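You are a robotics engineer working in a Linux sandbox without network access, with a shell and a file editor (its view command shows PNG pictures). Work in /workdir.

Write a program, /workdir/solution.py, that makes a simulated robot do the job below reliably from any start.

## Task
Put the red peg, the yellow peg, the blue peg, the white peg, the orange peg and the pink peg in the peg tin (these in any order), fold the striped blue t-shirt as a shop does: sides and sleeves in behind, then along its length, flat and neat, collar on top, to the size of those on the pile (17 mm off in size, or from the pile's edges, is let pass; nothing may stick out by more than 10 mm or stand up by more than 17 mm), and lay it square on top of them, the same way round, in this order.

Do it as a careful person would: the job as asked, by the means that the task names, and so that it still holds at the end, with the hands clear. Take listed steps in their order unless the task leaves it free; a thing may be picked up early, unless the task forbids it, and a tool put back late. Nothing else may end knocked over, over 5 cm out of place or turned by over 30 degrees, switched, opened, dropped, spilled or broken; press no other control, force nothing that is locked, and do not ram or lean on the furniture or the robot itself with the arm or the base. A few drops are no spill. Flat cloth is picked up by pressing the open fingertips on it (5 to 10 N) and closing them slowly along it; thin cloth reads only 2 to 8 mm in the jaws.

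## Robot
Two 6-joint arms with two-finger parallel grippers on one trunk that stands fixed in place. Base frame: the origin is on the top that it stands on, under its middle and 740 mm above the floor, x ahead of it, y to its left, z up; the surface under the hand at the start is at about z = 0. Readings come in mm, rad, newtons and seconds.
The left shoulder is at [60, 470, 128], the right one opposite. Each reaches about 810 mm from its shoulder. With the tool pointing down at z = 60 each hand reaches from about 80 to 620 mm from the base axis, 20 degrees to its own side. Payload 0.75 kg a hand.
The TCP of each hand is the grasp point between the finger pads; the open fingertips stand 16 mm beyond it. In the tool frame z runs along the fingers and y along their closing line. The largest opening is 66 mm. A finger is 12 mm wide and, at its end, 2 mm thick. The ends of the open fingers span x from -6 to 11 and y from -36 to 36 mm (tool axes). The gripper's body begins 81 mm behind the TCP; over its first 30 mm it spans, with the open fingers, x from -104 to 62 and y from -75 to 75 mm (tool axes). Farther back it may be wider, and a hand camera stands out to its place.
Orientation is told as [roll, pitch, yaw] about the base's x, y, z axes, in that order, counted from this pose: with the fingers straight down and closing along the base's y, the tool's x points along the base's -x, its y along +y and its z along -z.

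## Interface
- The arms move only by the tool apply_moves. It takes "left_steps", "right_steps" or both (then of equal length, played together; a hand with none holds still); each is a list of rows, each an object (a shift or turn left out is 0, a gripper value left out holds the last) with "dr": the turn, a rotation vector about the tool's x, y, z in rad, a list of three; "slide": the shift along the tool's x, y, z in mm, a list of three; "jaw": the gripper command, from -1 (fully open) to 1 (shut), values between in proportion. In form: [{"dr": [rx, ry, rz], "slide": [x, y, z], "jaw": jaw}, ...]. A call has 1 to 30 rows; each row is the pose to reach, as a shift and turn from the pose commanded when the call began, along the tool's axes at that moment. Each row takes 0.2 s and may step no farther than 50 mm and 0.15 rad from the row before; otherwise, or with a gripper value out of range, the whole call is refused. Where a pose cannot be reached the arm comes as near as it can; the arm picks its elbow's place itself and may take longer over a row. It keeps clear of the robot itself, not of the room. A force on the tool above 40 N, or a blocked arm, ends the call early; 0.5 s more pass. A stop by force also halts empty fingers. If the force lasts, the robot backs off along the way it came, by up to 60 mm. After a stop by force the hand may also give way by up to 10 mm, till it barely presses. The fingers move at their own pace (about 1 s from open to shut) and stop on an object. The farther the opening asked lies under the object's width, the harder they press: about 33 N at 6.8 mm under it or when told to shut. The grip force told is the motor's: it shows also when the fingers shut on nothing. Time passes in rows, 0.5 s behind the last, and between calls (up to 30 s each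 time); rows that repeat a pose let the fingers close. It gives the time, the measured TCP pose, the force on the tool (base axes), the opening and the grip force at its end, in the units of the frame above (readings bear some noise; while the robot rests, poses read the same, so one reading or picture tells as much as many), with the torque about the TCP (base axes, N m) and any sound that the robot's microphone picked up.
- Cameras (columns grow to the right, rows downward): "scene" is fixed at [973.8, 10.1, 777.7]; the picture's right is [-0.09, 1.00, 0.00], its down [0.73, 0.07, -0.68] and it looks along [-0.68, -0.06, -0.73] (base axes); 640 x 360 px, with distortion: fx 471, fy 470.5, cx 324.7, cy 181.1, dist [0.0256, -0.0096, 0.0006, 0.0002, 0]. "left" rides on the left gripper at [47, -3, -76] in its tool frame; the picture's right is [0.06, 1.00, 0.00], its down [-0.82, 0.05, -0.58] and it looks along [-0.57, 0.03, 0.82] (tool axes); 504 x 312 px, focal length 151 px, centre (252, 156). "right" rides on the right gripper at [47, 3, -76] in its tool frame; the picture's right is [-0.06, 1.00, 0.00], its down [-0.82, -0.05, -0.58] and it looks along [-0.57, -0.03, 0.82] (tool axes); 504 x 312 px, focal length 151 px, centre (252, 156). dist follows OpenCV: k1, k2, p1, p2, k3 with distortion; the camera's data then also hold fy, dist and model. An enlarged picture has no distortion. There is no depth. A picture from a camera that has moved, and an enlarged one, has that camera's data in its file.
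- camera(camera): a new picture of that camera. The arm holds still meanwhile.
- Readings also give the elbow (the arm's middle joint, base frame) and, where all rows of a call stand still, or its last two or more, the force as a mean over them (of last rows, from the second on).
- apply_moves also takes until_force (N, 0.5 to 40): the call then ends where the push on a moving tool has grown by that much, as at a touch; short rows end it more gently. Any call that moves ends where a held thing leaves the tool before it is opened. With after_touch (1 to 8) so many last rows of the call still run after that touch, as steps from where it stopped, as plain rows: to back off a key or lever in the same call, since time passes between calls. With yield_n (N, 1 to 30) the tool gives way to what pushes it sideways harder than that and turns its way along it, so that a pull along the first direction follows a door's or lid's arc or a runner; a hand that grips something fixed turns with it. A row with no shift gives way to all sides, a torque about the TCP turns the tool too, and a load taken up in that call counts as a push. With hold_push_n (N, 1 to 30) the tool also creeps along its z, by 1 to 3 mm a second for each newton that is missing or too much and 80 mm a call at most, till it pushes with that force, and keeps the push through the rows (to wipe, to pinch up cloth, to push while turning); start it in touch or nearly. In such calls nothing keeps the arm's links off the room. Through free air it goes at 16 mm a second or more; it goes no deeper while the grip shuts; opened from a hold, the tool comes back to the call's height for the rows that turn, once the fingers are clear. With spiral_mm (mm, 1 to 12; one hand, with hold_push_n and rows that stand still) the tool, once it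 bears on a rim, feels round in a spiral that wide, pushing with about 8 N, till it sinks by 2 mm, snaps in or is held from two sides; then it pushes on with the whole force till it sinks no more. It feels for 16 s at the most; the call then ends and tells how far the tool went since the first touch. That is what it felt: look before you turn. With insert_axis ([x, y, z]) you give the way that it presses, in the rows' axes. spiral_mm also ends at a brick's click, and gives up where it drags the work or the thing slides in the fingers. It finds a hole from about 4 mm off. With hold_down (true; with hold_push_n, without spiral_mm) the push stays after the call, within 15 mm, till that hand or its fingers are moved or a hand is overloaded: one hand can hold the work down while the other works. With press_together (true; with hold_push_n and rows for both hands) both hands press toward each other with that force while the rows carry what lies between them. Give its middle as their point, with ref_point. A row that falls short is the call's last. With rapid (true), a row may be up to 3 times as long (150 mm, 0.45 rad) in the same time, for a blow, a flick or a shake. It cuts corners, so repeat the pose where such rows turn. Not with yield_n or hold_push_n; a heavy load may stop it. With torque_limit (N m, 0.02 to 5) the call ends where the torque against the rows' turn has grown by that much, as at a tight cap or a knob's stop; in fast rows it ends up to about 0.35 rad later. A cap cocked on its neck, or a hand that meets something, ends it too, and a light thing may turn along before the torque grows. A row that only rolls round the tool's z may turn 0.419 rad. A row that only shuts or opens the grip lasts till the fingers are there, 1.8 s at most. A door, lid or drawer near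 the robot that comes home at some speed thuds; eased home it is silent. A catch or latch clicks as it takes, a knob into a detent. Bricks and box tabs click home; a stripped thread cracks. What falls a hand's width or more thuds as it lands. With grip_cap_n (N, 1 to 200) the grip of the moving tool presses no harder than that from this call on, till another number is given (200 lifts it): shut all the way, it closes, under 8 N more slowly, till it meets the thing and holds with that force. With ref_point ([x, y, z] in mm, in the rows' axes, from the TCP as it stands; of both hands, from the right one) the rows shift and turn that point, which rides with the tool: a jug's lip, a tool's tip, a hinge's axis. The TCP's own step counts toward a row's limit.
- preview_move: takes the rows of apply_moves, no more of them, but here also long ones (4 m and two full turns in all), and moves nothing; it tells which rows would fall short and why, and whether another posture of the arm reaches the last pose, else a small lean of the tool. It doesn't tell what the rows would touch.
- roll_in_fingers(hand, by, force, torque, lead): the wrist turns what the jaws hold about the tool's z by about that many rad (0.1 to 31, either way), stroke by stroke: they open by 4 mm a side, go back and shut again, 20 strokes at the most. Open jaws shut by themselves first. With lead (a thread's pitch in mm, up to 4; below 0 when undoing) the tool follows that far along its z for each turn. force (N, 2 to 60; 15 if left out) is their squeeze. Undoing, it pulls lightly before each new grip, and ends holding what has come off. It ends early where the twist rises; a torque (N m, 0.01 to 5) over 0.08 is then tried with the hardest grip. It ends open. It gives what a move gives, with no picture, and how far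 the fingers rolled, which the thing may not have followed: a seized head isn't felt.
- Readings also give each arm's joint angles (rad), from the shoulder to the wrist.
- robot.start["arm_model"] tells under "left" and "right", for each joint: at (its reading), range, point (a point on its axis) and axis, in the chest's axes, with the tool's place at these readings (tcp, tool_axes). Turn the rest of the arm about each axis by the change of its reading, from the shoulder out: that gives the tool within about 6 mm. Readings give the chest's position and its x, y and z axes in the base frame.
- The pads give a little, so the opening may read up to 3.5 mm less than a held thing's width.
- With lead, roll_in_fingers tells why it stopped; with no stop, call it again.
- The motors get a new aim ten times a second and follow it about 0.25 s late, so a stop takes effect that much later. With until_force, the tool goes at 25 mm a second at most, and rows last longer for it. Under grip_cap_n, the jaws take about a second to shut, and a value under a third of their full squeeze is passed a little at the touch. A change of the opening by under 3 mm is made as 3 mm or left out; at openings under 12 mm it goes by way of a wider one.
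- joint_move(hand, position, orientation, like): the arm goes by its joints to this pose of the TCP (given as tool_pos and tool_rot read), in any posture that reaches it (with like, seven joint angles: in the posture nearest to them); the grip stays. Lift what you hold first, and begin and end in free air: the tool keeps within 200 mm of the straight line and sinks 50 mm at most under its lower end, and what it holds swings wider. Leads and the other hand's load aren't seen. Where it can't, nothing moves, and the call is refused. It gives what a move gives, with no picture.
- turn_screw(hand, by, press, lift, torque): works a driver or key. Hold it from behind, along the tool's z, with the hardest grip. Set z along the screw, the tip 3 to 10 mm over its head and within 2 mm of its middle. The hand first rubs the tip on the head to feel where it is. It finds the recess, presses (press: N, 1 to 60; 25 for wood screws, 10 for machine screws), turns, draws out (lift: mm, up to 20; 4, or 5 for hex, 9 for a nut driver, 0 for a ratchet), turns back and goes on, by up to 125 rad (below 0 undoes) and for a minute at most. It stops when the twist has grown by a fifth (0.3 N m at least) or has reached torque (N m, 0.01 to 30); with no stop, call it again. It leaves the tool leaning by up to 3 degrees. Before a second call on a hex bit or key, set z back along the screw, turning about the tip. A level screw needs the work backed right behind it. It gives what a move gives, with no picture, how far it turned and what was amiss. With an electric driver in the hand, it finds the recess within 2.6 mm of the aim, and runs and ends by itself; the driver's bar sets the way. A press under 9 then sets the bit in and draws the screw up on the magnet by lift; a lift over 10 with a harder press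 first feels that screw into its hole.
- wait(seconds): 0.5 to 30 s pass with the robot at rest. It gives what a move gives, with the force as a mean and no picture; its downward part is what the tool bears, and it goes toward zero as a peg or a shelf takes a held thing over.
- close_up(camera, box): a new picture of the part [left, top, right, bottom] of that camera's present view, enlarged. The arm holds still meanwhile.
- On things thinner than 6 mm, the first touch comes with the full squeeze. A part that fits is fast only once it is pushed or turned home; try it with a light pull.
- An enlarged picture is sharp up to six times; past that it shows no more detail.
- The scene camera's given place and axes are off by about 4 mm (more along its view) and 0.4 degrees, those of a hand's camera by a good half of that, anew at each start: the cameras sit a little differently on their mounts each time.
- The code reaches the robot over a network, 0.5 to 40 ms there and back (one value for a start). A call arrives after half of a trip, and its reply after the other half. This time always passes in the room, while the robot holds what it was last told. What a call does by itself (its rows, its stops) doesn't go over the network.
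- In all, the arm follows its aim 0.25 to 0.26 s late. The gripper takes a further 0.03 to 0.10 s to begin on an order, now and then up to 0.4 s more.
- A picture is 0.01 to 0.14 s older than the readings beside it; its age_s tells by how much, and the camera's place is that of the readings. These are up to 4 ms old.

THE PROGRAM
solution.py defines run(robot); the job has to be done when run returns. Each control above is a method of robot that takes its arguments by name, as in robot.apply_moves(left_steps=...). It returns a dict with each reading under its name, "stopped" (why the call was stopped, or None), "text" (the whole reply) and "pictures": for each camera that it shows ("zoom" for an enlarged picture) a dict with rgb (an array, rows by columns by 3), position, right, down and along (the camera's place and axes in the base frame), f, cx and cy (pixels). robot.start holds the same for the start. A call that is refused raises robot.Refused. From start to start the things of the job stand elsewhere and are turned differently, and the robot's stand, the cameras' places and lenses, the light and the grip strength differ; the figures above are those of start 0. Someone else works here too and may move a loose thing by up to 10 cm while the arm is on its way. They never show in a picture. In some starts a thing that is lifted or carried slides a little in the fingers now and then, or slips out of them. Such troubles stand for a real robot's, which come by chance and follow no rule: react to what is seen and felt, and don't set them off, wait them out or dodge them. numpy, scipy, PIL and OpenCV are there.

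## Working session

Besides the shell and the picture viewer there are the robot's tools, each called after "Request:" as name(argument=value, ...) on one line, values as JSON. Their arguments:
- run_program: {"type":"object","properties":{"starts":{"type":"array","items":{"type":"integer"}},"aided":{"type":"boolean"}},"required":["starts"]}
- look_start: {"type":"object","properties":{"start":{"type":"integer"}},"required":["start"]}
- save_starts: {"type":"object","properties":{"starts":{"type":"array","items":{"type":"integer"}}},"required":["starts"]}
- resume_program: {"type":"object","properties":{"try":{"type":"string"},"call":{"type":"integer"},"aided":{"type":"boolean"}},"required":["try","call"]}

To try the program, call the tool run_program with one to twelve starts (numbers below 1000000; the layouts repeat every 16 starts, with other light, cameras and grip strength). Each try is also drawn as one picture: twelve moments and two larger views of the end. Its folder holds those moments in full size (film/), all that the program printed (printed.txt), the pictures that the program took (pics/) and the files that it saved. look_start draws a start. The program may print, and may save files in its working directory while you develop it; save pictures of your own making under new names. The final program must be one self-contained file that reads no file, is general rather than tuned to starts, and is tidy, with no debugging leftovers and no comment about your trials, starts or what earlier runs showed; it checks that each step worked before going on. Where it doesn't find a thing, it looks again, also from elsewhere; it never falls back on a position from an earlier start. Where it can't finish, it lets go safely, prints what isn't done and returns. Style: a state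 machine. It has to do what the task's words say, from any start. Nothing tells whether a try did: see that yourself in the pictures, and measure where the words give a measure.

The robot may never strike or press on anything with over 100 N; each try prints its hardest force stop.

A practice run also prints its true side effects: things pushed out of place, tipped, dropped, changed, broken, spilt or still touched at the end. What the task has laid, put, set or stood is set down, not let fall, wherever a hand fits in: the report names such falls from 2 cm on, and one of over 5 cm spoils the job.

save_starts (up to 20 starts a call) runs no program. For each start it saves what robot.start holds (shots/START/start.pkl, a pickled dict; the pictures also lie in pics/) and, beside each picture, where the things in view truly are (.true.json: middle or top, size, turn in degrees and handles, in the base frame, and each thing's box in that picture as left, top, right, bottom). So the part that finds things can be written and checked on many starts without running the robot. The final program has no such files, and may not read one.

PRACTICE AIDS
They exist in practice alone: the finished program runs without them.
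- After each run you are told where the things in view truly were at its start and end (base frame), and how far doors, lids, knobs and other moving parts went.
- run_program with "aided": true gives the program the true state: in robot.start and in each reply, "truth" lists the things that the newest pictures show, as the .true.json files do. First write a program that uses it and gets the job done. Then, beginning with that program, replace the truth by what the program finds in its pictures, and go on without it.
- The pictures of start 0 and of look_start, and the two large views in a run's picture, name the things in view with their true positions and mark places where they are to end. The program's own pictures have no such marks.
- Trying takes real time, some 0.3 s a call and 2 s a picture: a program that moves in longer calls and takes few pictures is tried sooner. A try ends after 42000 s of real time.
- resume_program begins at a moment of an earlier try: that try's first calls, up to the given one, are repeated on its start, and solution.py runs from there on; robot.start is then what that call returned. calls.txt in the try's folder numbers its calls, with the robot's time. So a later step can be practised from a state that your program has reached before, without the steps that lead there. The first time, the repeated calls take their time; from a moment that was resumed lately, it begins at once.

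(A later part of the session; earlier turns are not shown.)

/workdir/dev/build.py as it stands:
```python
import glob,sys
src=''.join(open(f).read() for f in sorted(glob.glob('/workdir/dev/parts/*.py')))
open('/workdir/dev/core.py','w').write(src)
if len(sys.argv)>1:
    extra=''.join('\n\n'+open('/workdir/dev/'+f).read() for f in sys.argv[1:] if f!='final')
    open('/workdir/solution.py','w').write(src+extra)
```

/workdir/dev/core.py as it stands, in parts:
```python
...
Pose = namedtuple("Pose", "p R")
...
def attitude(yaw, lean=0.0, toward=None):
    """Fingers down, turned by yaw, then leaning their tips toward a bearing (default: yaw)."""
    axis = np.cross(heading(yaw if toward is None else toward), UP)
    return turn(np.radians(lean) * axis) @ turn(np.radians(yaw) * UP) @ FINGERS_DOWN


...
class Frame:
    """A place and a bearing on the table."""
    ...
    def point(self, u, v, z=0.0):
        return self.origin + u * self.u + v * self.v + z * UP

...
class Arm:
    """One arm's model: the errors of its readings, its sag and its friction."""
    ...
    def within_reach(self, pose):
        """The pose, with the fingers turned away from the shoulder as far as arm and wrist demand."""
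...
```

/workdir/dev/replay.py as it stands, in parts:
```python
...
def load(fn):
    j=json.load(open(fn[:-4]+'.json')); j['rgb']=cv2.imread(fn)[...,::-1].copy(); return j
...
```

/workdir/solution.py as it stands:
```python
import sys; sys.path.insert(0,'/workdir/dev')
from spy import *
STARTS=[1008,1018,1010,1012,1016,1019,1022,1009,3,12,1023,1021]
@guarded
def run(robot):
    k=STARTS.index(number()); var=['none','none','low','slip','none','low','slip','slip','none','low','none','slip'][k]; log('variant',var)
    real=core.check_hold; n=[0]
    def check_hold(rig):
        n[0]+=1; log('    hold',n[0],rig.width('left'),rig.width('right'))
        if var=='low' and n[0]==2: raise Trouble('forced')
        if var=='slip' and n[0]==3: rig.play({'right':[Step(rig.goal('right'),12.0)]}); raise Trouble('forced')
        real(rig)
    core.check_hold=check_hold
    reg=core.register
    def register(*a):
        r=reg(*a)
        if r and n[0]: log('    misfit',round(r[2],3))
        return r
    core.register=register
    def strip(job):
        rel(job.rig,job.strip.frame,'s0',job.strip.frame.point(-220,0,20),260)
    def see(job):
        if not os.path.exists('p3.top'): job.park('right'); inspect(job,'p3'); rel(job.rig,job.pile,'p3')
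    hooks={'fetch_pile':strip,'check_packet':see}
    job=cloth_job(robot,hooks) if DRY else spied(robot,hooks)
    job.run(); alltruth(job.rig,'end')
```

```bash
cd /workdir/dev; cat parts/52_pegs.py parts/55_pile.py parts/60_strip.py parts/65_fold.py
```

```text
# ---------------------------------------------------------------- handling pegs

PEG_HEIGHT, TIN_FLOOR, CARRY_HEIGHT = 17.0, 4.0, 85.0
PEG_WIDTHS = (7.0, 24.0)        # what the jaws read on a peg
# Places in the tin (u, v, layer): four pegs across its floor, two crosswise on top of them.
SLOTS = ((-42, 0, 0), (42, 0, 0), (-14, 0, 0), (14, 0, 0), (0, -20, 1), (0, 20, 1))

Grasp = namedtuple("Grasp", "pose yaw lean")


def outward(arm, frame, turned=0.0):
    """The frame, turned by an angle and pointing away from the arm's shoulder."""
    return facing_like(frame.moved(yaw=turned), bearing(frame.origin - arm.shoulder))


def tip_height(lean, roll=0.0):
    return 4.0 + 10.0 * np.sin(np.radians(abs(lean))) + 18.0 * np.sin(np.radians(abs(roll)))


def plan_grasp(arm, peg):
    """The most upright grasp within reach that closes across the peg's middle."""
    options = sorted(((spin / 11) ** 2 + (lean / 24) ** 2 + (roll / 5) ** 2, spin, lean, roll)
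                     for spin in np.arange(-40.0, 41.0, 4.0) for lean in np.arange(-30.0, 46.0, 3.0)
                     for roll in np.arange(-12.0, 13.0, 2.0))
    for _, spin, lean, roll in options:
        yaw = outward(arm, peg).yaw + spin
        pose = Pose(peg.point(0, 0, tip_height(lean, roll)),
                    attitude(yaw, np.hypot(lean, roll), yaw + bearing((lean, roll))))
        if arm.stretch(pose) <= MOST_STRETCH:
            return Grasp(pose, yaw, lean)
    raise Trouble("a peg lies out of reach")


def over(grasp, by):
    way = UP - grasp.pose.R[:, 2]
    return Pose(grasp.pose.p + by * way / np.linalg.norm(way), grasp.pose.R)


def come_down(rig, side, pose, clearance, **options):
    """Lowers a hand onto a pose, correcting on the way for how far it trails its command."""
    rig.go({side: [raised(pose, clearance)] * 3}, pace=22)
    error = raised(pose, clearance).p - rig.pose(side).p
    rig.arms[side].trim[:3] += 0.5 * np.clip(error, -8, 8)
    rig.go({side: [pose] * 2}, pace=10, **options)


def holds_peg(rig, side):
    return PEG_WIDTHS[0] < rig.width(side) < PEG_WIDTHS[1]


def held_offset(rig, side, view, grasp, colour):
    """How far the held peg's middle lies beyond the fingertips, judged by its near end."""
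    hand = rig.pose(side)
    level = Pose(tip_height(grasp.lean) * UP, attitude(0, grasp.lean))
    back = level.R @ hand.R.T
    as_if_laid = view.placed(level.p + back @ (view.position - hand.p), back @ view.axes)
    plan = Plan(as_if_laid, Sheet(Frame((0, 0), 0), (-70, 0), (-14, 14), 1.0, 4.0))
    rows = np.flatnonzero(plan.where(colour).sum(1) >= 3)
    return float(plan.sheet.u[rows[0], 0]) + 40.0 if len(rows) > 8 else 0.0


def set_down_pose(arm, tin, slot, grasp, offset):
    u, v, layer = slot
    way = outward(arm, Frame(tin.point(u, v), tin.yaw), 0.0 if layer else 90.0)
    lean = np.clip(grasp.lean, -36.0, 36.0)
    height = TIN_FLOOR + layer * PEG_HEIGHT + tip_height(lean) + 1.5
    return Pose(way.point(-offset, 0, height), attitude(way.yaw, lean))


# ---------------------------------------------------------------- sliding the pile

# Only the left hand reaches the pile and it takes two to lay the shirt on it, so the pile is pushed
# nearer and then back. Ahead of the two fingertips it runs like a cart. Points are complex numbers here.
Stroke = namedtuple("Stroke", "way length curvature")
TIGHTEST_CURVE, GYRATION, RUN_UP, PUSH_HEIGHT = 1 / 280, 100.0, 33.0, 10.5
MOST_LEAN, SAFE_LEAN = 48.0, 32.0
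SLACK = (12.0, 12.0, 5.0)       # how near to a goal is near enough: in x, in y and in degrees
BASE, BASE_CLEARANCE = complex(*SHOULDERS["left"][:2]), 133.0
PILE_CORNERS = np.array([complex(u * PILE_LENGTH, v * PILE_WIDTH) / 2 for u in (-1, 1) for v in (-1, 1)])


def flat(point):
    return complex(point[0], point[1])


def course(centre, facing, stroke, count):
    """The pile's centres and facings along a stroke; the fingertips' places and headings, with a run-up."""
    run = np.linspace(0, stroke.length, count)
    bend, way = run * stroke.curvature, np.exp(1j * np.radians(stroke.way))
    centres = centre + facing * way * run * np.sinc(bend / (2 * np.pi)) * np.exp(0.5j * bend)
    facings = facing * np.exp(1j * bend)
    behind = (PILE_WIDTH if stroke.way % 180 else PILE_LENGTH) / 2 - 1.0
    tips = centres - facings * way * (behind + 1j * GYRATION ** 2 * stroke.curvature)
    return centres, facings, np.r_[tips[0] - RUN_UP * facing * way, tips], np.r_[facing, facings] * way


def overreach(tips, aheads, lean):
    """By how much the pushing arm is stretched too far, and by how much wrist and hand are too near its base."""
    sine, cosine = np.sin(np.radians(lean)), np.cos(np.radians(lean))
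    wrist, hand = (np.abs(tips - back * sine * aheads - BASE) for back in (HAND, 100.0))
    stretch = np.hypot(wrist, PUSH_HEIGHT + HAND * cosine - SHOULDERS["left"][2])
    return stretch - MOST_STRETCH, np.r_[180 - wrist, 176 + lean / 2 - hand]


def gaps_to_base(centres, facings):
    """How far the pile's outline is from the axis of the arm's base."""
    base = (BASE - centres) / facings
    return np.hypot(np.maximum(np.abs(base.real) - PILE_LENGTH / 2, 0), np.maximum(np.abs(base.imag) - PILE_WIDTH / 2, 0))


def plan_strokes(pile, goal, kerb, loaded):
    """The strokes that bring the pile near enough to a goal, keeping it left of y = kerb."""
    def faults(x, ways):
        centre, facing, found = flat(pile.origin), flat(pile.u), []
        for way, length, curve in zip(ways, x[::2], x[1::2]):
            centres, facings, tips, aheads = course(centre, facing, Stroke(way, length, curve * TIGHTEST_CURVE), 7)
            far, near = overreach(tips, aheads, 0.0 if way == 180 and not loaded else SAFE_LEAN)
            corners = (centres[1:, None] + facings[1:, None] * PILE_CORNERS).ravel()
            excess = np.r_[far + 4, near + 4, BASE_CLEARANCE - gaps_to_base(centres[1:], facings[1:]), kerb - corners.imag]
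            found += [np.maximum(excess, 0) / 4, [0.7 * curve, length / 400]]
            centre, facing = centres[-1], facings[-1]
        miss = centre - flat(goal.origin)
        return np.concatenate(found + [np.array([miss.real, miss.imag, np.angle(facing / flat(goal.u), True)]) / SLACK])

    side = 90 if goal.origin[1] > pile.origin[1] else -90
    plans = [(np.sum(faults([], ()) ** 2), [])]
    for along in (0, 180):
        for ways in ((side,), (along,), (side, side), (side, along), (along, side), (side, along, side),
                     (along, side, along), (along, side, side), (side, side, along)):
            fit = least_squares(faults, [100.0, 0.0] * len(ways), x_scale=[100.0, 1.0] * len(ways), args=(ways,),
                                bounds=([10.0, -1.0] * len(ways), [450.0, 1.0] * len(ways)), max_nfev=30)
            plans.append((2 * fit.cost + 1.5 * len(ways), [Stroke(way, length, curve * TIGHTEST_CURVE)
                                                           for way, length, curve in zip(ways, fit.x[::2], fit.x[1::2])]))
    return min(plans, key=lambda plan: plan[0])[1]


def push_pile(rig, pile, stroke):
    """Pushes the lowest shirt of the pile through a stroke; gives where the pile should then be."""
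    centres, facings, tips, aheads = course(flat(pile.origin), flat(pile.u), stroke, int(stroke.length / 16) + 2)
    lean = next((lean for lean in np.arange(MOST_LEAN, 0, -2.0) if overreach(tips, aheads, lean)[0].max() < 0), 0.0)
    if overreach(tips, aheads, lean)[1].max() > 0:
        lean = min(lean, SAFE_LEAN)
    for spin, lean in ((0.0, lean), (180.0, min(lean, SAFE_LEAN))):
        height = 7.0 + (PUSH_HEIGHT - 7.0) * lean / MOST_LEAN
        poses = [Pose(np.array([tip.real, tip.imag, height]), attitude(way + spin, lean, way))
                 for tip, way in zip(tips, np.angle(aheads, True))]
        if max(rig.arms["left"].wrist(pose)[1] for pose in poses) < MOST_ROLL:
            break
    clear = Pose(poses[-1].p - 0.7 * RUN_UP * heading(np.angle(aheads[-1], True)) + 4 * UP, poses[-1].R)
    rig.travel("left", raised(poses[0], 130))
    rig.go({"left": [Step(raised(poses[0], 40), FULL_OPENING), raised(poses[0], 3), blend(*poses[:2], 0.5)]
            + poses[1:] + [poses[-1]] * 2 + [clear, raised(clear, 130)]}, pace=30)
    return Frame((centres[-1].real, centres[-1].imag), np.angle(facings[-1], True))


# ---------------------------------------------------------------- the folded shirt

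def overhead(views, sheet, classify):
    """What the views show on a sheet, each point from the camera most nearly above it."""
    best, steepest = None, np.zeros(sheet.u.shape)
    for view in views:
        seen, known = view.sample(classify(view.rgb), sheet.points)
        rays = view.position - sheet.points
        steepness = known * rays[..., 2] / np.linalg.norm(rays, axis=2)
        best = seen if best is None else np.where((steepness > steepest)[..., None], seen, best)
        steepest = np.maximum(steepness, steepest)
    return best, steepest > 0


def largest_blob(mask):
    count, labels, stats, _ = cv2.connectedComponentsWithStats(mask.astype(np.uint8))
    if count < 2:
        raise Trouble("the shirt is not where it was laid")
    contours, _ = cv2.findContours((labels == 1 + np.argmax(stats[1:, 4])).astype(np.uint8),
                                   cv2.RETR_EXTERNAL, cv2.CHAIN_APPROX_NONE)
    return cv2.fillPoly(np.zeros(mask.shape, np.uint8), contours, 1) > 0


def extents(blob, values):
    """The least and the greatest value in each row of a blob."""
    return np.where(blob, values, np.inf).min(1), np.where(blob, values, -np.inf).max(1)


Strip = namedtuple("Strip", "frame length width")


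def measure_strip(views, frame):
    """The shirt with its sides folded in: its frame and its size."""
    for _ in range(2):
        sheet = Sheet(frame, (-490, 35), (-160, 160), 1.0, 9.0)
        seen, known = overhead(views, sheet, blue_and_wood)
        blob = largest_blob(known & (seen[..., 1] < 0.5))
        u = sheet.u[:, 0]
        right, left = extents(blob, sheet.v)
        rows = (u > -385) & (u < -40) & blob.any(1)
        if rows.sum() < 200:
            raise Trouble("the shirt does not lie at full length")
        slope, middle = np.polyfit(u[rows], (left[rows] + right[rows]) / 2, 1)
        if abs(slope) > 0.3 or abs(middle - 218 * slope) > 70:
            raise Trouble("the shirt is not where it was laid")
        neck, hem = (np.median(ends[np.abs(sheet.v[0] - middle - slope * end) < 25])
                     for ends, end in zip(extents(blob.T, sheet.u.T), (-435, 0)))
        if not np.isfinite(hem - neck):
            raise Trouble("the shirt does not lie straight")
        shift = (neck + 435 + hem) / 2
        frame = frame.moved(shift, middle + slope * shift, np.degrees(np.arctan(slope)))
    rows = (u > -385) & (u < -8)
    return Strip(frame, hem - neck, float(np.median((left - right)[rows])))


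def measure_packet(view, pile):
    """How far the folded shirt reaches beyond the pile's edges: at the collar, the fold, the right and the left."""
    plan = Plan(view, Sheet(pile, (-170, 170), (-150, 150), 1.0, 56.0))
    blue = plan.where("cloth") & ~plan.where("cream")
    last_stripe = plan.grown(blue, STRIPE_WIDTH + 4) & plan.where("cream") & (plan.sheet.u > 60)
    blob = largest_blob(sum(plan.blobs(blue | last_stripe, 2000, np.inf, 25.0, 7.0), np.zeros(blue.shape)))
    u, v = plan.sheet.u[blob], plan.sheet.v[blob]
    return np.array([-u.min(), u.max(), -v.min(), v.max()]) - np.repeat([PILE_LENGTH, PILE_WIDTH], 2) / 2


# ---------------------------------------------------------------- folding

SIDE_GRIPS = {"right": -403.0, "left": -22.0}       # where along the shirt each hand lifts its right fold
STRIP_WIDTHS = {"right": 175.0, "left": 180.0}
SIDE_LEANS = {"right": 0.0, "left": 42.0}           # the left hand pinches at the lean that its reach demands later
SIDE_TENSION = {"right": -5.0, "left": 5.0}
MIDDLE_GRIP, EDGE_MARGIN = -218.0, 30.0
LEAST_GRIP = 59.0       # from the middle line; any nearer and the two hands are in each other's way

# How the hands hold the strip by its middle: their place along it and their height, how much farther apart
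# each is than at the pinch, the right and the left hand's inward lean, and how far the fingers trail backward.
Hold = namedtuple("Hold", "u z spread right left trail")
PINCHED = Hold(MIDDLE_GRIP, 6, 0, 24, 20, 0)
LIFTING = (Hold(MIDDLE_GRIP, 20, 2, 26, 21, 0), Hold(MIDDLE_GRIP - 8, 85, 3, 56, 42, -10),
           Hold(MIDDLE_GRIP - 22, 170, 3, 56, 42, -15), Hold(MIDDLE_GRIP - 30, 255, 3, 56, 42, -10))
LAYING = (Hold(-148, 272, 3, 56, 42, 22), Hold(-148, 217, 3, 56, 42, 22), Hold(-82, 212, 3, 56, 42, 22),
          Hold(-5, 142, 4, 56, 42, 18), Hold(62, 80, 8, 45, 32, 8), Hold(87, 66, 9, 34, 22, 0))
LEAVING = (Hold(108, 69, 9, 34, 22, 0), Hold(100, 150, 32, 34, 22, 0))
CLOTH_WIDTHS = (2.35, 12.0)     # what the jaws read on a pleat of both the shirt's layers
PINCH_PRESS, PAT_PRESS, STROKE_PRESS = 7.0, 7.0, 3.0
TRUNK_CLEARANCE = 105.0


def follow(rig, waypoints, pace):
    rig.go({side: [poses[side] for poses in waypoints] for side in rig.arms}, pace=pace)


def pinch_pose(arm, point, yaw):
    """The pose within reach that best pinches across this bearing."""
    options = sorted(((spin / 12) ** 2 + ((lean - SIDE_LEANS[arm.side]) / 35) ** 2, spin, lean)
                     for spin in np.arange(-45.0, 46.0, 3.0) for lean in np.arange(-50.0, 51.0, 2.0))
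    for _, spin, lean in options:
        pose = Pose(point, attitude(yaw + spin, lean))
        if arm.stretch(pose) <= MOST_STRETCH and (pose.p - HAND * pose.R[:, 2])[0] > TRUNK_CLEARANCE:
            return pose
    raise Trouble(f"the shirt is out of the {arm.side} hand's reach")


def pinch(rig, poses, opening):
    """Presses the open fingertips on the cloth and closes them along it."""
    rig.go({side: [Step(raised(pose, 70), opening)] for side, pose in poses.items()}, pace=45)
    rig.go({side: [raised(pose, 12)] * 2 for side, pose in poses.items()}, pace=20)
    for side, pose in poses.items():
        rig.arms[side].trim[:2] += 0.8 * (pose.p - rig.pose(side).p)[:2]
    rig.play({side: [Step(raised(pose, 5))] + [Step(pose, None, PINCH_PRESS * share) for share in (0, 0.5, 1, 1)]
              for side, pose in poses.items()})
    rig.play({side: [Step(pose, opening * (0.8 - 0.2 * i), PINCH_PRESS + i % 2 - 0.5) for i in range(5)]
              + [Step(pose, None, PINCH_PRESS / 2)] for side, pose in poses.items()})


def check_hold(rig):
    for side in rig.arms:
        if not CLOTH_WIDTHS[0] < rig.width(side) < CLOTH_WIDTHS[1]:
            raise Trouble(f"the {side} hand has no good hold of the cloth")


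def let_go(rig, sides, opening, rise=80.0):
    rig.play({side: [Step(rig.goal(side), opening)] for side in sides})
    rig.go({side: [raised(rig.goal(side), rise)] for side in sides})


def stroke(rig, starts, ends, press):
    """Draws the fingertips of both hands over the cloth."""
    follow(rig, [{side: Step(raised(pose, 40), 36.0) for side, pose in starts.items()}] * 2, 30)
    rig.play({side: [Step(raised(start, 8)), Step(start)]
              + [Step(blend(start, ends[side], t), None, press) for t in (0, 0, 0, 0.33, 0.67, 1, 1)]
              + [Step(raised(ends[side], z)) for z in (12, 26, 40)] for side, start in starts.items()})


def draw_flat(rig, shirt):
    """Draws the open shirt's right side outward, which takes the ridge of a pinch out of it."""
    starts, ends = ({side: Pose(shirt.point(u, v, 3), attitude(shirt.yaw, SIDE_LEANS[side]))
                     for side, u in (("right", -365), ("left", -70))} for v in (-130, -172))
    for side, pose in starts.items():
        rig.travel(side, raised(pose, 120))
    stroke(rig, starts, ends, PINCH_PRESS)
    follow(rig, [{side: raised(pose, 120) for side, pose in ends.items()}], 45)


def lay_strip(rig, poses, place):
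    """Lifts the shirt by its right fold and lays it down in a Z: left side, then the front over both sides."""
    def lifted(height):
        return {side: Pose(pose.p + SIDE_TENSION[side] * place.u + height * (UP + 0.1 * place.v), pose.R)
                for side, pose in poses.items()}

    def route(side, way):
        width = STRIP_WIDTHS[side]
        short, fold = 180.0 - width, 17.0 - width / 2
        points = {"up": [(-95 - short, 280), (-115 - short, 362 - short / 2)] + [(-115 - short, 362 - short / 2)] * 2,
                  "over": [(v - short, z - short / 2) for v, z in ((-105, 338), (-60, 320), (-20, 285))]
                  + [(fold + width + 9, width + 4)],
                  "back": [(fold + 72, 75), (fold + 18, 22), (fold, 12)]}[way]
        return [Pose(place.point(SIDE_GRIPS[side] + SIDE_TENSION[side], v, z), attitude(place.yaw, SIDE_LEANS[side]))
                for v, z in points]

    follow(rig, [{side: raised(pose, 10) for side, pose in poses.items()}, lifted(40)], 15)
    check_hold(rig)
    follow(rig, [lifted(107)], 30)
    check_hold(rig)
    for way, pace in (("up", 30), ("over", 22), ("back", 22)):
        rig.go({side: route(side, way) for side in poses}, pace=pace)


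def middle_poses(frame, grip, hold):
    """The hands either side of a frame's middle line, closing along it."""
    trail, reach = turn(np.radians(hold.trail) * frame.v), grip + hold.spread
    return {"right": Pose(frame.point(hold.u, -reach, hold.z), trail @ attitude(frame.yaw + 84, hold.right)),
            "left": Pose(frame.point(hold.u, reach, hold.z), trail @ attitude(frame.yaw - 90, hold.left))}


def lay_on_pile(rig, strip, grip, pile):
    """Lifts the strip by its middle, so that it hangs in half, and draws it over the pile's edge onto its top."""
    lifting = [middle_poses(strip, grip, hold) for hold in LIFTING]
    laying, leaving = ([middle_poses(pile, grip, hold) for hold in holds] for holds in (LAYING, LEAVING))
    for stage in (lifting[:2], lifting[2:3], lifting[3:], laying[:1]):
        follow(rig, stage, 30)
        check_hold(rig)
    follow(rig, laying[1:], 20)
    rig.play({side: [Step(rig.goal(side), 50.0)] for side in rig.arms})
    follow(rig, leaving, 14)


def pat(rig, spots, opening):
    """Presses the open fingertips of both hands on the cloth, at one pair of poses after another."""
    def steps(pose):
        return ([Step(raised(pose, 35), opening), Step(raised(pose, 8))]
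                + [Step(pose, None, PAT_PRESS * share) for share in (0, 0.5, 1, 1)] + [Step(raised(pose, z)) for z in (12, 35)])

    follow(rig, [{side: Step(raised(pose, 60), opening) for side, pose in spots[0].items()}], 45)
    rig.play({side: [step for poses in spots for step in steps(poses[side])] for side in rig.arms})


def smooth_packet(rig, pile):
    """Strokes the pinches' pleats out of the fold, then pats the shirt flat."""
    stroke(rig, *(middle_poses(pile, reach, Hold(76, 60, 0, 26, 22, 0)) for reach in (61.0, 73.0)), STROKE_PRESS)
    spots = [middle_poses(pile, reach, Hold(u, 58, 0, lean, lean - 3, 0))
             for u, reach, lean in ((64, 70, 24), (-8, 70, 24), (-8, 30, 43), (64, 30, 43))]
    pat(rig, spots, FULL_OPENING)
    follow(rig, [middle_poses(pile, 90, Hold(76, 170, 0, 30, 26, 0))], 45)
```

```bash
cd /workdir/dev; cat parts/80_job.py; cat spy.py; cat dry.py
```

```text
# ---------------------------------------------------------------- the job

TABLE = Frame((0.0, 0.0), 0.0)
PEG_AREA = ((90.0, 760.0), (-510.0, 160.0))
PEG_LOOKOUTS = ((470, -330), (450, -150), (260, -230), (400, 0), (250, -60))
SHIRT_LOOKOUTS = ((380, 200), (380, 0), (380, 400))
PILE_LOOKOUTS = ((400, 570), (440, 440), (320, 660), (300, 300))
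TOLERANCE = 17.0


class Job:
    """Each state does one step, checks it and gives the next state."""

    def __init__(self, robot):
        self.rig = Rig(robot)
        self.right, self.left = self.rig.arms["right"], self.rig.arms["left"]
        self.shirt = self.tin = self.strip = self.pile = self.home = None
        self.colour, self.grasp, self.loaded = None, None, False
        self.lying, self.stowed, self.ruled_out = {}, set(), []
        self.put_back = {}      # where the hands set down what they hold if a step fails
        self.to_do = ["put the pegs in the tin", "fold the shirt's sides in", "lay the folded shirt square on the pile"]

    def run(self):
        # After a trouble: how often the state may fail, where to take it up again, and where to go on without it.
        remedies = {
            self.find_shirt: (3, self.find_shirt, None),
            self.check_tin: (3, self.check_tin, None),
            self.find_pegs: (2, self.check_tin, self.fold_sides),
            self.pick_peg: (10, self.find_pegs, self.fold_sides),
            self.stow_peg: (8, self.check_tin, self.fold_sides),
            self.fold_sides: (4, self.flatten_shirt, None),
            self.flatten_shirt: (2, self.flatten_shirt, None),
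            self.check_strip: (2, self.check_strip, self.return_pile),
            self.fetch_pile: (3, self.fetch_pile, self.return_pile),
            self.fold_onto_pile: (3, self.check_strip, self.return_pile),
            self.smooth_shirt: (1, None, self.check_packet),
            self.check_packet: (2, self.check_packet, self.return_pile),
            self.return_pile: (3, self.return_pile, None)}
        state, failures = self.find_shirt, Counter()
        while state is not None:
            try:
                state = state()
            except (Trouble, ValueError, self.rig.robot.Refused) as trouble:
                print(f"{state.__name__}: {trouble}")
                self.make_safe()
                failures[state] += 1
                allowed, again, without = remedies[state]
                state = again if failures[state] < allowed else without
        self.make_safe()
        print("Not done: " + "; ".join(self.to_do) if self.to_do else "Done.")

    def make_safe(self):
        """Sets down what the hands hold, opens them and lifts them clear."""
        rig, held, self.put_back = self.rig, self.put_back, {}
        far = any(np.linalg.norm((rig.goal(side).p - pose.p)[:2]) > 25 for side, pose in held.items())
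        routes = {side: [at_height(rig.goal(side), max(rig.goal(side).p[2], CARRY_HEIGHT)), at_height(pose, CARRY_HEIGHT)] * far
                  + [raised(pose, 4)] for side, pose in held.items()}
        moves = [lambda: rig.go(routes), lambda: rig.play({side: [Step(rig.goal(side), 42.0)] for side in held})] if held else []
        moves.append(lambda: rig.go({side: [at_height(rig.goal(side), max(rig.goal(side).p[2], 150.0))] for side in rig.arms}))
        for move in moves:
            try:
                move()
            except (Trouble, rig.robot.Refused) as trouble:
                print(f"make_safe: {trouble}")

    def done(self, task):
        self.to_do = [other for other in self.to_do if not other.startswith(task)]

    def park(self, *sides):
        for side in sides:
            self.rig.travel(side, PARKED[side])

    def look_down(self, side, target, height, yaw):
        self.rig.travel(side, viewpoint(self.rig.arms[side], target, height, yaw))
        return self.rig.look(side)

    # ------------------------------------------------------------ bearings

    def shirt_views(self):
        yield self.rig.picture("scene")
        for target in SHIRT_LOOKOUTS:
            yield self.look_down("left", at(target, 0), 400, -90)

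    def find_shirt(self):
        """Finds the open shirt, and uses its print to learn the errors of both arms."""
        self.park("left", "right")
        shirt = next(filter(None, map(locate_open_shirt, self.shirt_views())), None)
        if shirt is None:
            raise Trouble("the open shirt was not found")
        sightings = []
        for side in self.rig.arms:
            sightings += sight_shirt(self.rig, side, shirt)
            self.park(side)
        self.shirt, misfits = calibrate(self.rig, sightings, shirt)
        good = Counter(sighting.side for sighting, misfit in zip(sightings, misfits) if misfit < 30)
        if min(good[side] for side in self.rig.arms) < 3:
            raise Trouble("the hands' pictures of the shirt do not agree")
        return self.find_pegs

    # ------------------------------------------------------------ pegs

    def peg_views(self):
        """Pictures of the right hand's part of the table, each taken only when it is asked for."""
        self.park("right")
        whole = self.rig.picture("scene")
        corners = whole.project([[x, y, 0] for x in PEG_AREA[0] for y in (-460.0, 30.0)])
        box = np.r_[np.maximum(corners.min(0), 0), np.minimum(corners.max(0), whole.rgb.shape[1::-1])]
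        if (box[2:] - box[:2] > 40).all():
            yield self.rig.picture("scene", box)
        yield whole
        for target in PEG_LOOKOUTS:
            yield self.look_down("right", at(target, 0), 330, 80)

    def in_tin(self, peg):
        return self.tin is not None and (np.abs(self.tin.local(peg.origin)) < (90, 70)).all()

    def tin_in(self, view):
        return facing_like(find_tin(Plan(view, Sheet(TABLE, *PEG_AREA, 2.0, 30.0))), self.tin.yaw if self.tin else 0.0)

    def check_tin(self):
        """Looks into the tin: where it stands and which pegs are in it."""
        guess = self.tin or next(filter(None, map(self.tin_in, self.peg_views())), None)
        view = guess and self.look_down("right", guess.point(0, 0, 20), 260, outward(self.right, guess, 90).yaw)
        self.tin = view and self.tin_in(view)
        if self.tin is None:
            raise Trouble("the tin was not found")
        plan = Plan(view, Sheet(self.tin, (-76, 76), (-56, 56), 1.0, 22.0))
        self.stowed = {colour for colour in PEGS if plan.blobs(plan.where(colour), 70, np.inf, 5.0, 3.0)}
        if len(self.stowed) < len(PEGS):
            return self.pick_peg if self.lying else self.find_pegs
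        self.done("put the pegs")
        return self.fold_sides

    def find_pegs(self):
        self.lying, missing = {}, set(PEGS) - self.stowed
        for view in self.peg_views():
            self.tin = self.tin or self.tin_in(view)
            plan = Plan(view, Sheet(TABLE, *PEG_AREA, 1.5, 9.0))
            for colour in missing - set(self.lying):
                peg = find_peg(plan, colour, self.shirt, self.ruled_out)
                if peg is not None and not self.in_tin(peg):
                    self.lying[colour] = peg
            if len(self.lying) == len(missing):
                break
        if not self.lying:
            raise Trouble("seen neither in the tin nor on the table: " + ", ".join(sorted(missing)))
        return self.pick_peg if self.stowed else self.check_tin

    def pick_peg(self):
        rig = self.rig
        self.colour = min(self.lying, key=lambda colour: np.linalg.norm(self.lying[colour].origin - self.right.shoulder))
        peg = self.lying.pop(self.colour)
        for _ in range(4):
            guess, hover = peg, over(plan_grasp(self.right, peg), 80)
            rig.travel("right", raised(hover, 40))
            rig.go({"right": [Step(hover, 42.0), hover]})
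            peg = find_peg(Plan(rig.look("right"), around(guess.origin, 160, 1.0, 9.0)), self.colour, self.shirt)
            if peg is None or self.in_tin(peg):
                self.ruled_out.append(guess.origin)
                raise Trouble(f"the {self.colour} peg is not where it was seen")
            if np.linalg.norm(peg.origin - guess.origin) < 30 and abs(wrap(peg.yaw - guess.yaw, 180)) < 20:
                break
        self.grasp = plan_grasp(self.right, peg)
        come_down(rig, "right", self.grasp.pose, 28)
        rig.play({"right": [Step(self.grasp.pose, 0.0)]})
        rig.go({"right": [raised(self.grasp.pose, 12), at_height(self.grasp.pose, CARRY_HEIGHT)]}, pace=25)
        if not holds_peg(rig, "right"):
            raise Trouble(f"the {self.colour} peg was not caught")
        self.put_back = {"right": self.grasp.pose}
        return self.stow_peg

    def sight_tin(self):
        """Looks at the tin from just over it, and from higher up if it has gone from there."""
        for height in (125.0, 200.0, 125.0, 260.0, 125.0):
            way = outward(self.right, self.tin, 90)
            self.rig.go({"right": [Pose(way.point(-8, 0, height), attitude(way.yaw))] * 3}, pace=40)
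            view = self.rig.look("right")
            tin = self.tin_in(view)
            if tin is not None:
                self.tin = tin
                if np.linalg.norm(tin.origin - way.origin) < 35 and height < 150:
                    return view
        raise Trouble("the tin is not where it was seen")

    def stow_peg(self):
        rig = self.rig
        offset = held_offset(rig, "right", self.sight_tin(), self.grasp, self.colour)
        pose = set_down_pose(self.right, self.tin, SLOTS[len(self.stowed)], self.grasp, offset)
        rig.go({"right": [at_height(pose, CARRY_HEIGHT)]})
        come_down(rig, "right", pose, 65 - pose.p[2], until_force=16.0)
        if not holds_peg(rig, "right"):
            raise Trouble(f"the {self.colour} peg was lost on the way")
        if rig.pose("right").p[2] > pose.p[2] + 24:
            raise Trouble(f"the {self.colour} peg met something on its way into the tin")
        self.put_back = {}
        let_go(rig, ["right"], 28.0, 120 - pose.p[2])
        self.stowed.add(self.colour)
        return self.pick_peg if self.lying else self.check_tin

    # ------------------------------------------------------------ the shirt

    def sight_open_shirt(self):
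        """The open shirt's frame, and whether it lies flat."""
        self.park("right")
        for u in (-225, -300, -150):
            view = self.look_down("left", self.shirt.point(u, 0), 330, self.shirt.yaw - 90)
            for most_misfit in (FLAT, RUMPLED):
                shirt = locate_open_shirt(view, most_misfit)
                if shirt is not None:
                    return shirt, most_misfit == FLAT
        raise Trouble("the shirt does not lie open")

    def flatten_shirt(self):
        """Smooths the open shirt after a pinch that came to nothing."""
        for attempt in range(3):
            self.shirt, flat = self.sight_open_shirt()
            if flat and attempt:
                break
            draw_flat(self.rig, self.shirt)
        return self.fold_sides

    def fold_sides(self):
        rig, (shirt, _) = self.rig, self.sight_open_shirt()
        if np.linalg.norm(shirt.origin - self.shirt.origin) > 10 or abs(wrap(shirt.yaw - self.shirt.yaw)) > 2:
            self.shirt = shirt
        poses = {side: pinch_pose(rig.arms[side], self.shirt.point(u, 6 - STRIP_WIDTHS[side] / 2, 3), self.shirt.yaw)
                 for side, u in SIDE_GRIPS.items()}
        for side, pose in poses.items():
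            rig.travel(side, raised(pose, 120))
        self.put_back = poses
        pinch(rig, poses, 40.0)
        check_hold(rig)
        tin_edge = max(self.tin.point(*corner)[1] for corner in TIN)
        place = Frame((545.0, max(40.0, tin_edge + 110)), -1.0)
        lay_strip(rig, poses, place)
        self.put_back = {}
        let_go(rig, poses, 40.0)
        self.strip = Strip(place, 0.0, 0.0)
        return self.check_strip

    def check_strip(self):
        rig, place = self.rig, self.strip.frame
        rig.go({side: [viewpoint(rig.arms[side], place.point(-220, 30 * sign, 9), 290, -90 * sign, 18)] * 2
                for side, sign in (("left", 1), ("right", -1))}, pace=45)
        strip = measure_strip([rig.look(side) for side in rig.arms], place)
        if abs(strip.width - 180) > 30 or abs(strip.length - 425) > 35 or abs(wrap(strip.frame.yaw - place.yaw)) > 20:
            raise Trouble(f"the shirt lies askew or is {strip.length:.0f} by {strip.width:.0f} mm with its sides in")
        self.strip = strip
        self.done("fold the shirt's sides")
        return self.fetch_pile

    def sight_pile(self):
        """Looks for the pile where it should be, then round about."""
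        find, level = (find_loaded_pile, 54.0) if self.loaded else (find_pile, 33.0)
        for target in ([self.pile.origin] if self.pile else []) + list(PILE_LOOKOUTS):
            yaw = self.pile.yaw if self.pile else self.shirt.yaw
            for _ in range(2):
                view = self.look_down("left", at(target, 40), 390, yaw - 90)
                pile = find(Plan(view, around(target, 300, 2.0, level)), yaw)
                if pile is None:
                    break
                self.pile = pile
                if np.linalg.norm(pile.origin - at(target, 0)) < 45 and abs(pile.yaw - yaw) < 20:
                    return
                target, yaw = pile.origin, pile.yaw
        raise Trouble("the pile was not found")

    def slide_pile(self, goal, kerb=-np.inf):
        """Pushes the pile to a goal, with a look after each stroke."""
        for _ in range(5):
            strokes = plan_strokes(self.pile, goal, kerb, self.loaded)
            if not strokes:
                break
            self.pile = push_pile(self.rig, self.pile, strokes[0])
            self.sight_pile()
        if np.linalg.norm(self.pile.origin - goal.origin) > 35 or abs(wrap(self.pile.yaw - goal.yaw)) > 16:
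            raise Trouble("the pile did not come to its place")

    def fetch_pile(self):
        self.sight_pile()
        if self.home is None:
            self.home = self.pile
            self.to_do.append("put the pile back in its place")
        edge = self.strip.frame.point(MIDDLE_GRIP, self.strip.width / 2)[1]
        self.slide_pile(Frame((280.0, edge + 105), 0.0), edge - 2)
        return self.fold_onto_pile

    def fold_onto_pile(self):
        rig, grip = self.rig, max(self.strip.width / 2 - EDGE_MARGIN, LEAST_GRIP)
        poses = middle_poses(self.strip.frame, grip, PINCHED)
        rig.travel("left", raised(poses["left"], 150))
        self.put_back = poses
        pinch(rig, poses, 50.0)
        check_hold(rig)
        lay_on_pile(rig, self.strip.frame, grip, self.pile)
        self.put_back, self.loaded = {}, True
        return self.smooth_shirt

    def smooth_shirt(self):
        smooth_packet(self.rig, self.pile)
        return self.check_packet

    def check_packet(self):
        self.park("right")
        over_edges = measure_packet(self.look_down("left", self.pile.point(0, 0, 60), 370, self.pile.yaw - 90), self.pile)
        if max(np.abs(over_edges).max(), np.abs(over_edges.reshape(2, 2).sum(1)).max()) > TOLERANCE:
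            raise Trouble(f"the shirt reaches {np.round(over_edges).tolist()} mm beyond the pile's edges")
        self.done("lay the folded shirt")
        return self.return_pile

    def return_pile(self):
        if self.home is not None:
            self.park("right")
            self.sight_pile()
            self.slide_pile(self.home)
            self.done("put the pile back")
        return None


def run(robot):
    Job(robot).run()
"""the real job, with logging and extra pictures"""
from harness import *
import core,functools
def tap(name,show=repr):
    f=getattr(core,name)
    def g(*a,**k):
        r=f(*a,**k); log('   ',name,show(r)); return r
    setattr(core,name,g)
def after(name,fn):
    f=getattr(core,name)
    def g(*a,**k):
        r=f(*a,**k); fn(*a); return r
    setattr(core,name,g)
def taps():
    for n in ('find_peg','find_tin','find_pile','find_loaded_pile','locate_open_shirt'): tap(n,F)
    tap('held_offset'); tap('measure_packet',str); tap('measure_strip',lambda s:f'{F(s.frame)} {s.length} {s.width}'); tap('calibrate',lambda r:f'{F(r[0])} {np.array(r[1])}')
    tap('plan_strokes',lambda p:[(s.way,round(s.length),round(np.degrees(s.curvature*s.length))) for s in p]); tap('push_pile',F)
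    after('come_down',lambda rig,side,*a:state(rig,'    down',[side])); after('pinch',lambda rig,*a:state(rig,'    shut')); after('lay_strip',lambda rig,*a:state(rig,'    laid'))
    after('follow',lambda rig,*a:state(rig,'    foll'))
    core.print=lambda *a:(log('PRINT',*a),print(*a))
def inspect(job,name,side=False):
    rig,pile=job.rig,job.pile
    rig.travel('left',viewpoint(job.left,pile.point(0,0,60),370,pile.yaw-90))
    pickle.dump((zoomed(rig,'left',pile,150,130,60),pile),open(name+'.top','wb')); snap(rig,pile.point(0,0,50),190,name)
    if side:
        rig.go({'right':[Pose(pile.point(0,-250,150),attitude(pile.yaw+90,50)),Pose(pile.point(0,-250,85),attitude(pile.yaw+90,68))]},pace=45)
        pickle.dump((rig.look('right',(152,70,352,190)),pile),open(name+'.side','wb')); rig.go({'right':[Pose(pile.point(0,-280,170),attitude(pile.yaw+80,40))]},pace=45)
def spied(robot,hooks={}):
    taps(); job=Job(robot); job.rig.cam=robot.start['pictures']['scene']; record(job.rig)
    for name in ('find_shirt','check_tin','find_pegs','pick_peg','stow_peg','flatten_shirt','fold_sides','check_strip','fetch_pile','fold_onto_pile','check_packet','return_pile'):
        def wrap_(name,f):
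            @functools.wraps(f)
            def g():
                log(name,job.rig.reply['clock'],f'rt={time.time()-T0:.0f}')
                if name in ('fold_sides','fetch_pile','fold_onto_pile','check_packet','return_pile'):
                    pickle.dump((job.rig.arms,job.rig.cam,{k:v for k,v in vars(job).items() if not callable(v) and k not in('rig','left','right')}),open(f'{name}.pkl','wb'))
                if name in hooks: hooks[name](job)
                return f()
            return g
        setattr(job,name,wrap_(name,getattr(job,name)))
    return job
def restored(robot,fn,hooks={}):
    job=spied(robot,hooks); job.rig.arms,job.rig.cam,d=pickle.load(open(fn,'rb')); vars(job).update(d); job.right,job.left=job.rig.arms['right'],job.rig.arms['left']; return job
def cloth_job(robot,hooks={}):
    """the job from fold_sides on, with the cached calibration"""
    job=spied(robot,hooks); rig=job.rig; (o,y),vals=pickle.load(open(f'/workdir/dev/cache/{number()%16}.pkl','rb')); job.shirt=Frame(o,y)
    for a,v in zip(rig.arms.values(),vals): a.offsets,a.shift,a.mount=v
    for s in rig.arms: rig.arms[s].goal=rig.pose(s)
    job.park('left','right'); t=things(rig,'scene')['peg tin']; job.tin=Frame(t['centre'],t['yaw']+90); job.done('put the pegs')
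    real=job.fold_sides; job.find_shirt=functools.wraps(job.find_shirt)(lambda:real)
    if DRY:
        core.locate_open_shirt=lambda v,m=0:job.shirt; core.measure_strip=lambda v,p:Strip(p,430,176); core.measure_packet=lambda *a:np.zeros(4); job.pile=Frame((390,590),0); job.sight_pile=lambda:None
    return job
def rel(rig,f,tag,c=None,half=200):
    """the truth of the shirt in a frame, with a scene zoom"""
    v=View(rig.cam); c=f.point(0,0,130) if c is None else c; uv=v.project(c); w=min(half*16/9*v.focal[0]/((c-v.position)@v.axes[:,2]),320); h=w*9/16
    u=np.clip(uv[0],w,640-w); vv=np.clip(uv[1],h,360-h); r=rig.robot.close_up(camera='scene',box=[int(u-w),int(vv-h),int(u+w),int(vv+h)])
    for t in r.get('truth') or []:
        if 'striped' in t['name']:
            L=lambda p:[*np.round(f.local(p)).astype(int).tolist(),int(p[2])]
            log('  R',tag,'top',t['top_z'],'own',[L(p) for p in t['own_corners']],'neck',L(t['neck']),'cor',[L(p)[:2] for p in t['corners']])
"""dry.py start [start...] : runs solution.py against a kinematic stand-in to catch crashes and reach trouble"""
import sys,os,pickle,runpy,tempfile,json,numpy as np,copy
from scipy.spatial.transform import Rotation as Ro
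sys.path.insert(0,'/workdir/dev'); import core
FD=np.diag([-1.,1,-1]); SH={'left':np.array([60,470,128.]),'right':np.array([60,-470,128.])}
class Fake:
    class Refused(Exception): pass
    def __init__(s,n):
        s.start=pickle.load(open(f'/workdir/shots/{n%16}/start.pkl','rb')); s.t=0; s.calls=0; s.pics=0
        s.P={h:(np.array(s.start[h+'_tool_pos'],float),Ro.from_euler('xyz',s.start[h+'_tool_rot']).as_matrix()@FD) for h in SH}; s.w={h:66. for h in SH}
        import glob
        tj=json.load(open(glob.glob(f'/workdir/shots/{n%16}/pics/*scene.true.json')[0])); s.truth=tj if isinstance(tj,list) else next(v for v in tj.values() if isinstance(v,list))
        s.start['truth']=s.truth
    def rep(s):
        s.calls+=1; r={'stopped':None,'text':'','clock':round(s.t,1),'pictures':{},'truth':s.truth}
        for h,(p,R) in s.P.items():
            A=core.Arm(h); q=core.Pose(p+16*R[:,2],R); p,R=A.bent(q,A.sag(q)); p=p-16*R[:,2]
            r[h+'_tool_pos']=p.tolist(); r[h+'_tool_rot']=Ro.from_matrix(R@FD).as_euler('xyz').tolist(); r[h+'_contact_force']=[0,0,0]; r[h+'_gripper_width']=max(s.w[h],4.5); r[h+'_gripper_force']=0
        return r
    def chk(s,h,p,R):
        w=p-200*R[:,2]; d=np.linalg.norm(w-SH[h])
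        if d>600: print('  REACH',s.calls,h,p.round(),round(d))
        b,r=core.Arm(h).wrist(core.Pose(p+16*R[:,2],R))
        if b>2.17 or r>3.0: print('  WRIST',s.calls,h,p.round(),round(b,2),round(r,2))
        low=min((p+R@[x,y,-81])[2] for x in(-104,62) for y in(-75,75))
        if low<0: print('  BODY LOW',s.calls,h,p.round(),round(low))
    def apply_moves(s,left_steps=None,right_steps=None,**k):
        n=0
        for h,st in(('left',left_steps),('right',right_steps)):
            if not st: continue
            assert 1<=len(st)<=30; n=len(st); p0,R0=s.P[h]; lp,lR=p0,R0
            for r in st:
                p=p0+R0@np.array(r.get('slide',[0,0,0])); R=R0@Ro.from_rotvec(r.get('dr',[0,0,0])).as_matrix()
                assert np.linalg.norm(p-lp)<=50 and Ro.from_matrix(R@lR.T).magnitude()<=.15
                s.chk(h,p,R); lp,lR=p,R
                if 'jaw' in r: s.w[h]=33*(1-r['jaw'])
            s.P[h]=(lp,lR)
        s.t+=.2*n+.5; return s.rep()
    def joint_move(s,hand,position,orientation,like=None):
        s.P[hand]=(np.array(position),Ro.from_euler('xyz',orientation).as_matrix()@FD); s.chk(hand,*s.P[hand]); s.t+=2; return s.rep()
    def wait(s,seconds): s.t+=seconds; return s.rep()
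    def camera(s,camera): r=s.rep(); s.pics+=1; r['pictures']={camera:s.start['pictures'][camera]}; return r
    def close_up(s,camera,box): r=s.rep(); s.pics+=1; r['pictures']={'zoom':s.start['pictures'][camera]}; return r
for n in map(int,sys.argv[1:]):
    d=tempfile.mkdtemp(suffix=f'_start{n}'); os.chdir(d); f=Fake(n)
    runpy.run_path('/workdir/solution.py')['run'](f); print(n,'ok',f.calls,'calls',round(f.t),'s',f.pics,'pics',d)
```

```bash
cd /workdir/dev; cat > /tmp/df.py <<'E'
import sys,pickle; sys.path.insert(0,'/workdir/dev')
from core import *
for u,v in ((-70,-172),(-90,-165),(-110,-165),(-110,-172),(-130,-172)):
    out=[]
    for n in range(16):
        (o,y),vals=pickle.load(open(f'/workdir/dev/cache/{n}.pkl','rb')); s=Frame(o,y); a=Arm('left')
        p=a.within_reach(Pose(s.point(u,v,3),attitude(y,42)))
        lean=np.degrees(np.arccos(-p.R[2,2])); low=min((p.p-16*p.R[:,2]+p.R@[x,yy,-81])[2] for x in(-104,62) for yy in(-75,75))
        out.append(f'{lean:.0f}/{low:.0f}')
    print(u,v,*out)
for n in range(16):
    (o,y),vals=pickle.load(open(f'/workdir/dev/cache/{n}.pkl','rb')); print(n,np.round(o),round(y))
E
python3 /tmp/df.py
```

```text
-70 -172 42/34 42/34 42/34 42/34 42/34 44/26 42/34 52/1 42/34 44/25 42/34 42/34 45/21 48/14 42/34 42/34
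-90 -165 42/34 42/34 42/34 42/34 42/34 42/34 42/34 48/12 42/34 42/33 42/34 42/34 43/29 45/24 42/34 42/34
-110 -165 42/34 42/34 42/34 42/34 42/34 42/34 42/34 46/18 42/34 42/34 42/34 42/34 42/33 43/30 42/34 42/34
-110 -172 42/34 42/34 42/34 42/34 42/34 42/34 42/34 47/15 42/34 42/34 42/34 42/34 43/30 44/27 42/34 42/34
-130 -172 42/34 42/34 42/34 42/34 42/34 42/34 42/34 46/20 42/34 42/34 42/34 42/34 42/33 42/32 42/34 42/34
0 [570. 201.   0.] 0
1 [553. 138.   0.] -1
2 [566. 205.   0.] 0
3 [569. 203.   0.] 0
4 [561. 201.   0.] 0
5 [619. 150.   0.] -1
6 [577. 139.   0.] -1
7 [617. 101.   0.] 0
8 [567. 201.   0.] 0
9 [598. 137.   0.] 0
10 [569. 200.   0.] 0
11 [568. 197.   0.] 0
12 [565. 110.   0.] 1
13 [642. 149.   0.] 1
14 [563. 203.   0.] 1
15 [570. 150.   0.] 0
```

```bash
cd /workdir/dev; sed -i 's/(("right", -365), ("left", -70))} for v in (-130, -172))/(("right", -365), ("left", -110))} for v in (-127, -168))/' parts/65_fold.py; grep -n '"left", -110' parts/65_fold.py; python3 build.py; python3 dry.py 1008 1018 1010 1012 1016 1019 1022 1009 3 12 1023 1021 2>&1 | grep -v '^ *$' | tail -40
```

```text
75:                     for side, u in (("right", -365), ("left", -110))} for v in (-127, -168))
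Done.
1008 ok 62 calls 120 s 10 pics /tmp/tmphpy3q78n_start1008
Done.
1018 ok 62 calls 120 s 10 pics /tmp/tmpbu_e1arz_start1018
fold_sides: forced
Done.
1010 ok 86 calls 155 s 13 pics /tmp/tmpzycl7fq9_start1010
fold_sides: forced
Done.
1012 ok 88 calls 157 s 13 pics /tmp/tmpfprr943k_start1012
Done.
1016 ok 62 calls 120 s 10 pics /tmp/tmpzzz5g4t3_start1016
fold_sides: forced
Done.
1019 ok 86 calls 155 s 13 pics /tmp/tmp0byjj04v_start1019
fold_sides: forced
Done.
1022 ok 88 calls 157 s 13 pics /tmp/tmp3hkxhqa2_start1022
fold_sides: forced
Done.
1009 ok 88 calls 157 s 13 pics /tmp/tmpl14olsh3_start1009
Done.
3 ok 62 calls 120 s 10 pics /tmp/tmpfjo9okb7_start3
fold_sides: forced
Done.
12 ok 86 calls 155 s 13 pics /tmp/tmp8vgsq07q_start12
Done.
1023 ok 62 calls 120 s 10 pics /tmp/tmpjlho6zxh_start1023
fold_sides: forced
Done.
1021 ok 88 calls 157 s 13 pics /tmp/tmp51z91yhm_start1021
```

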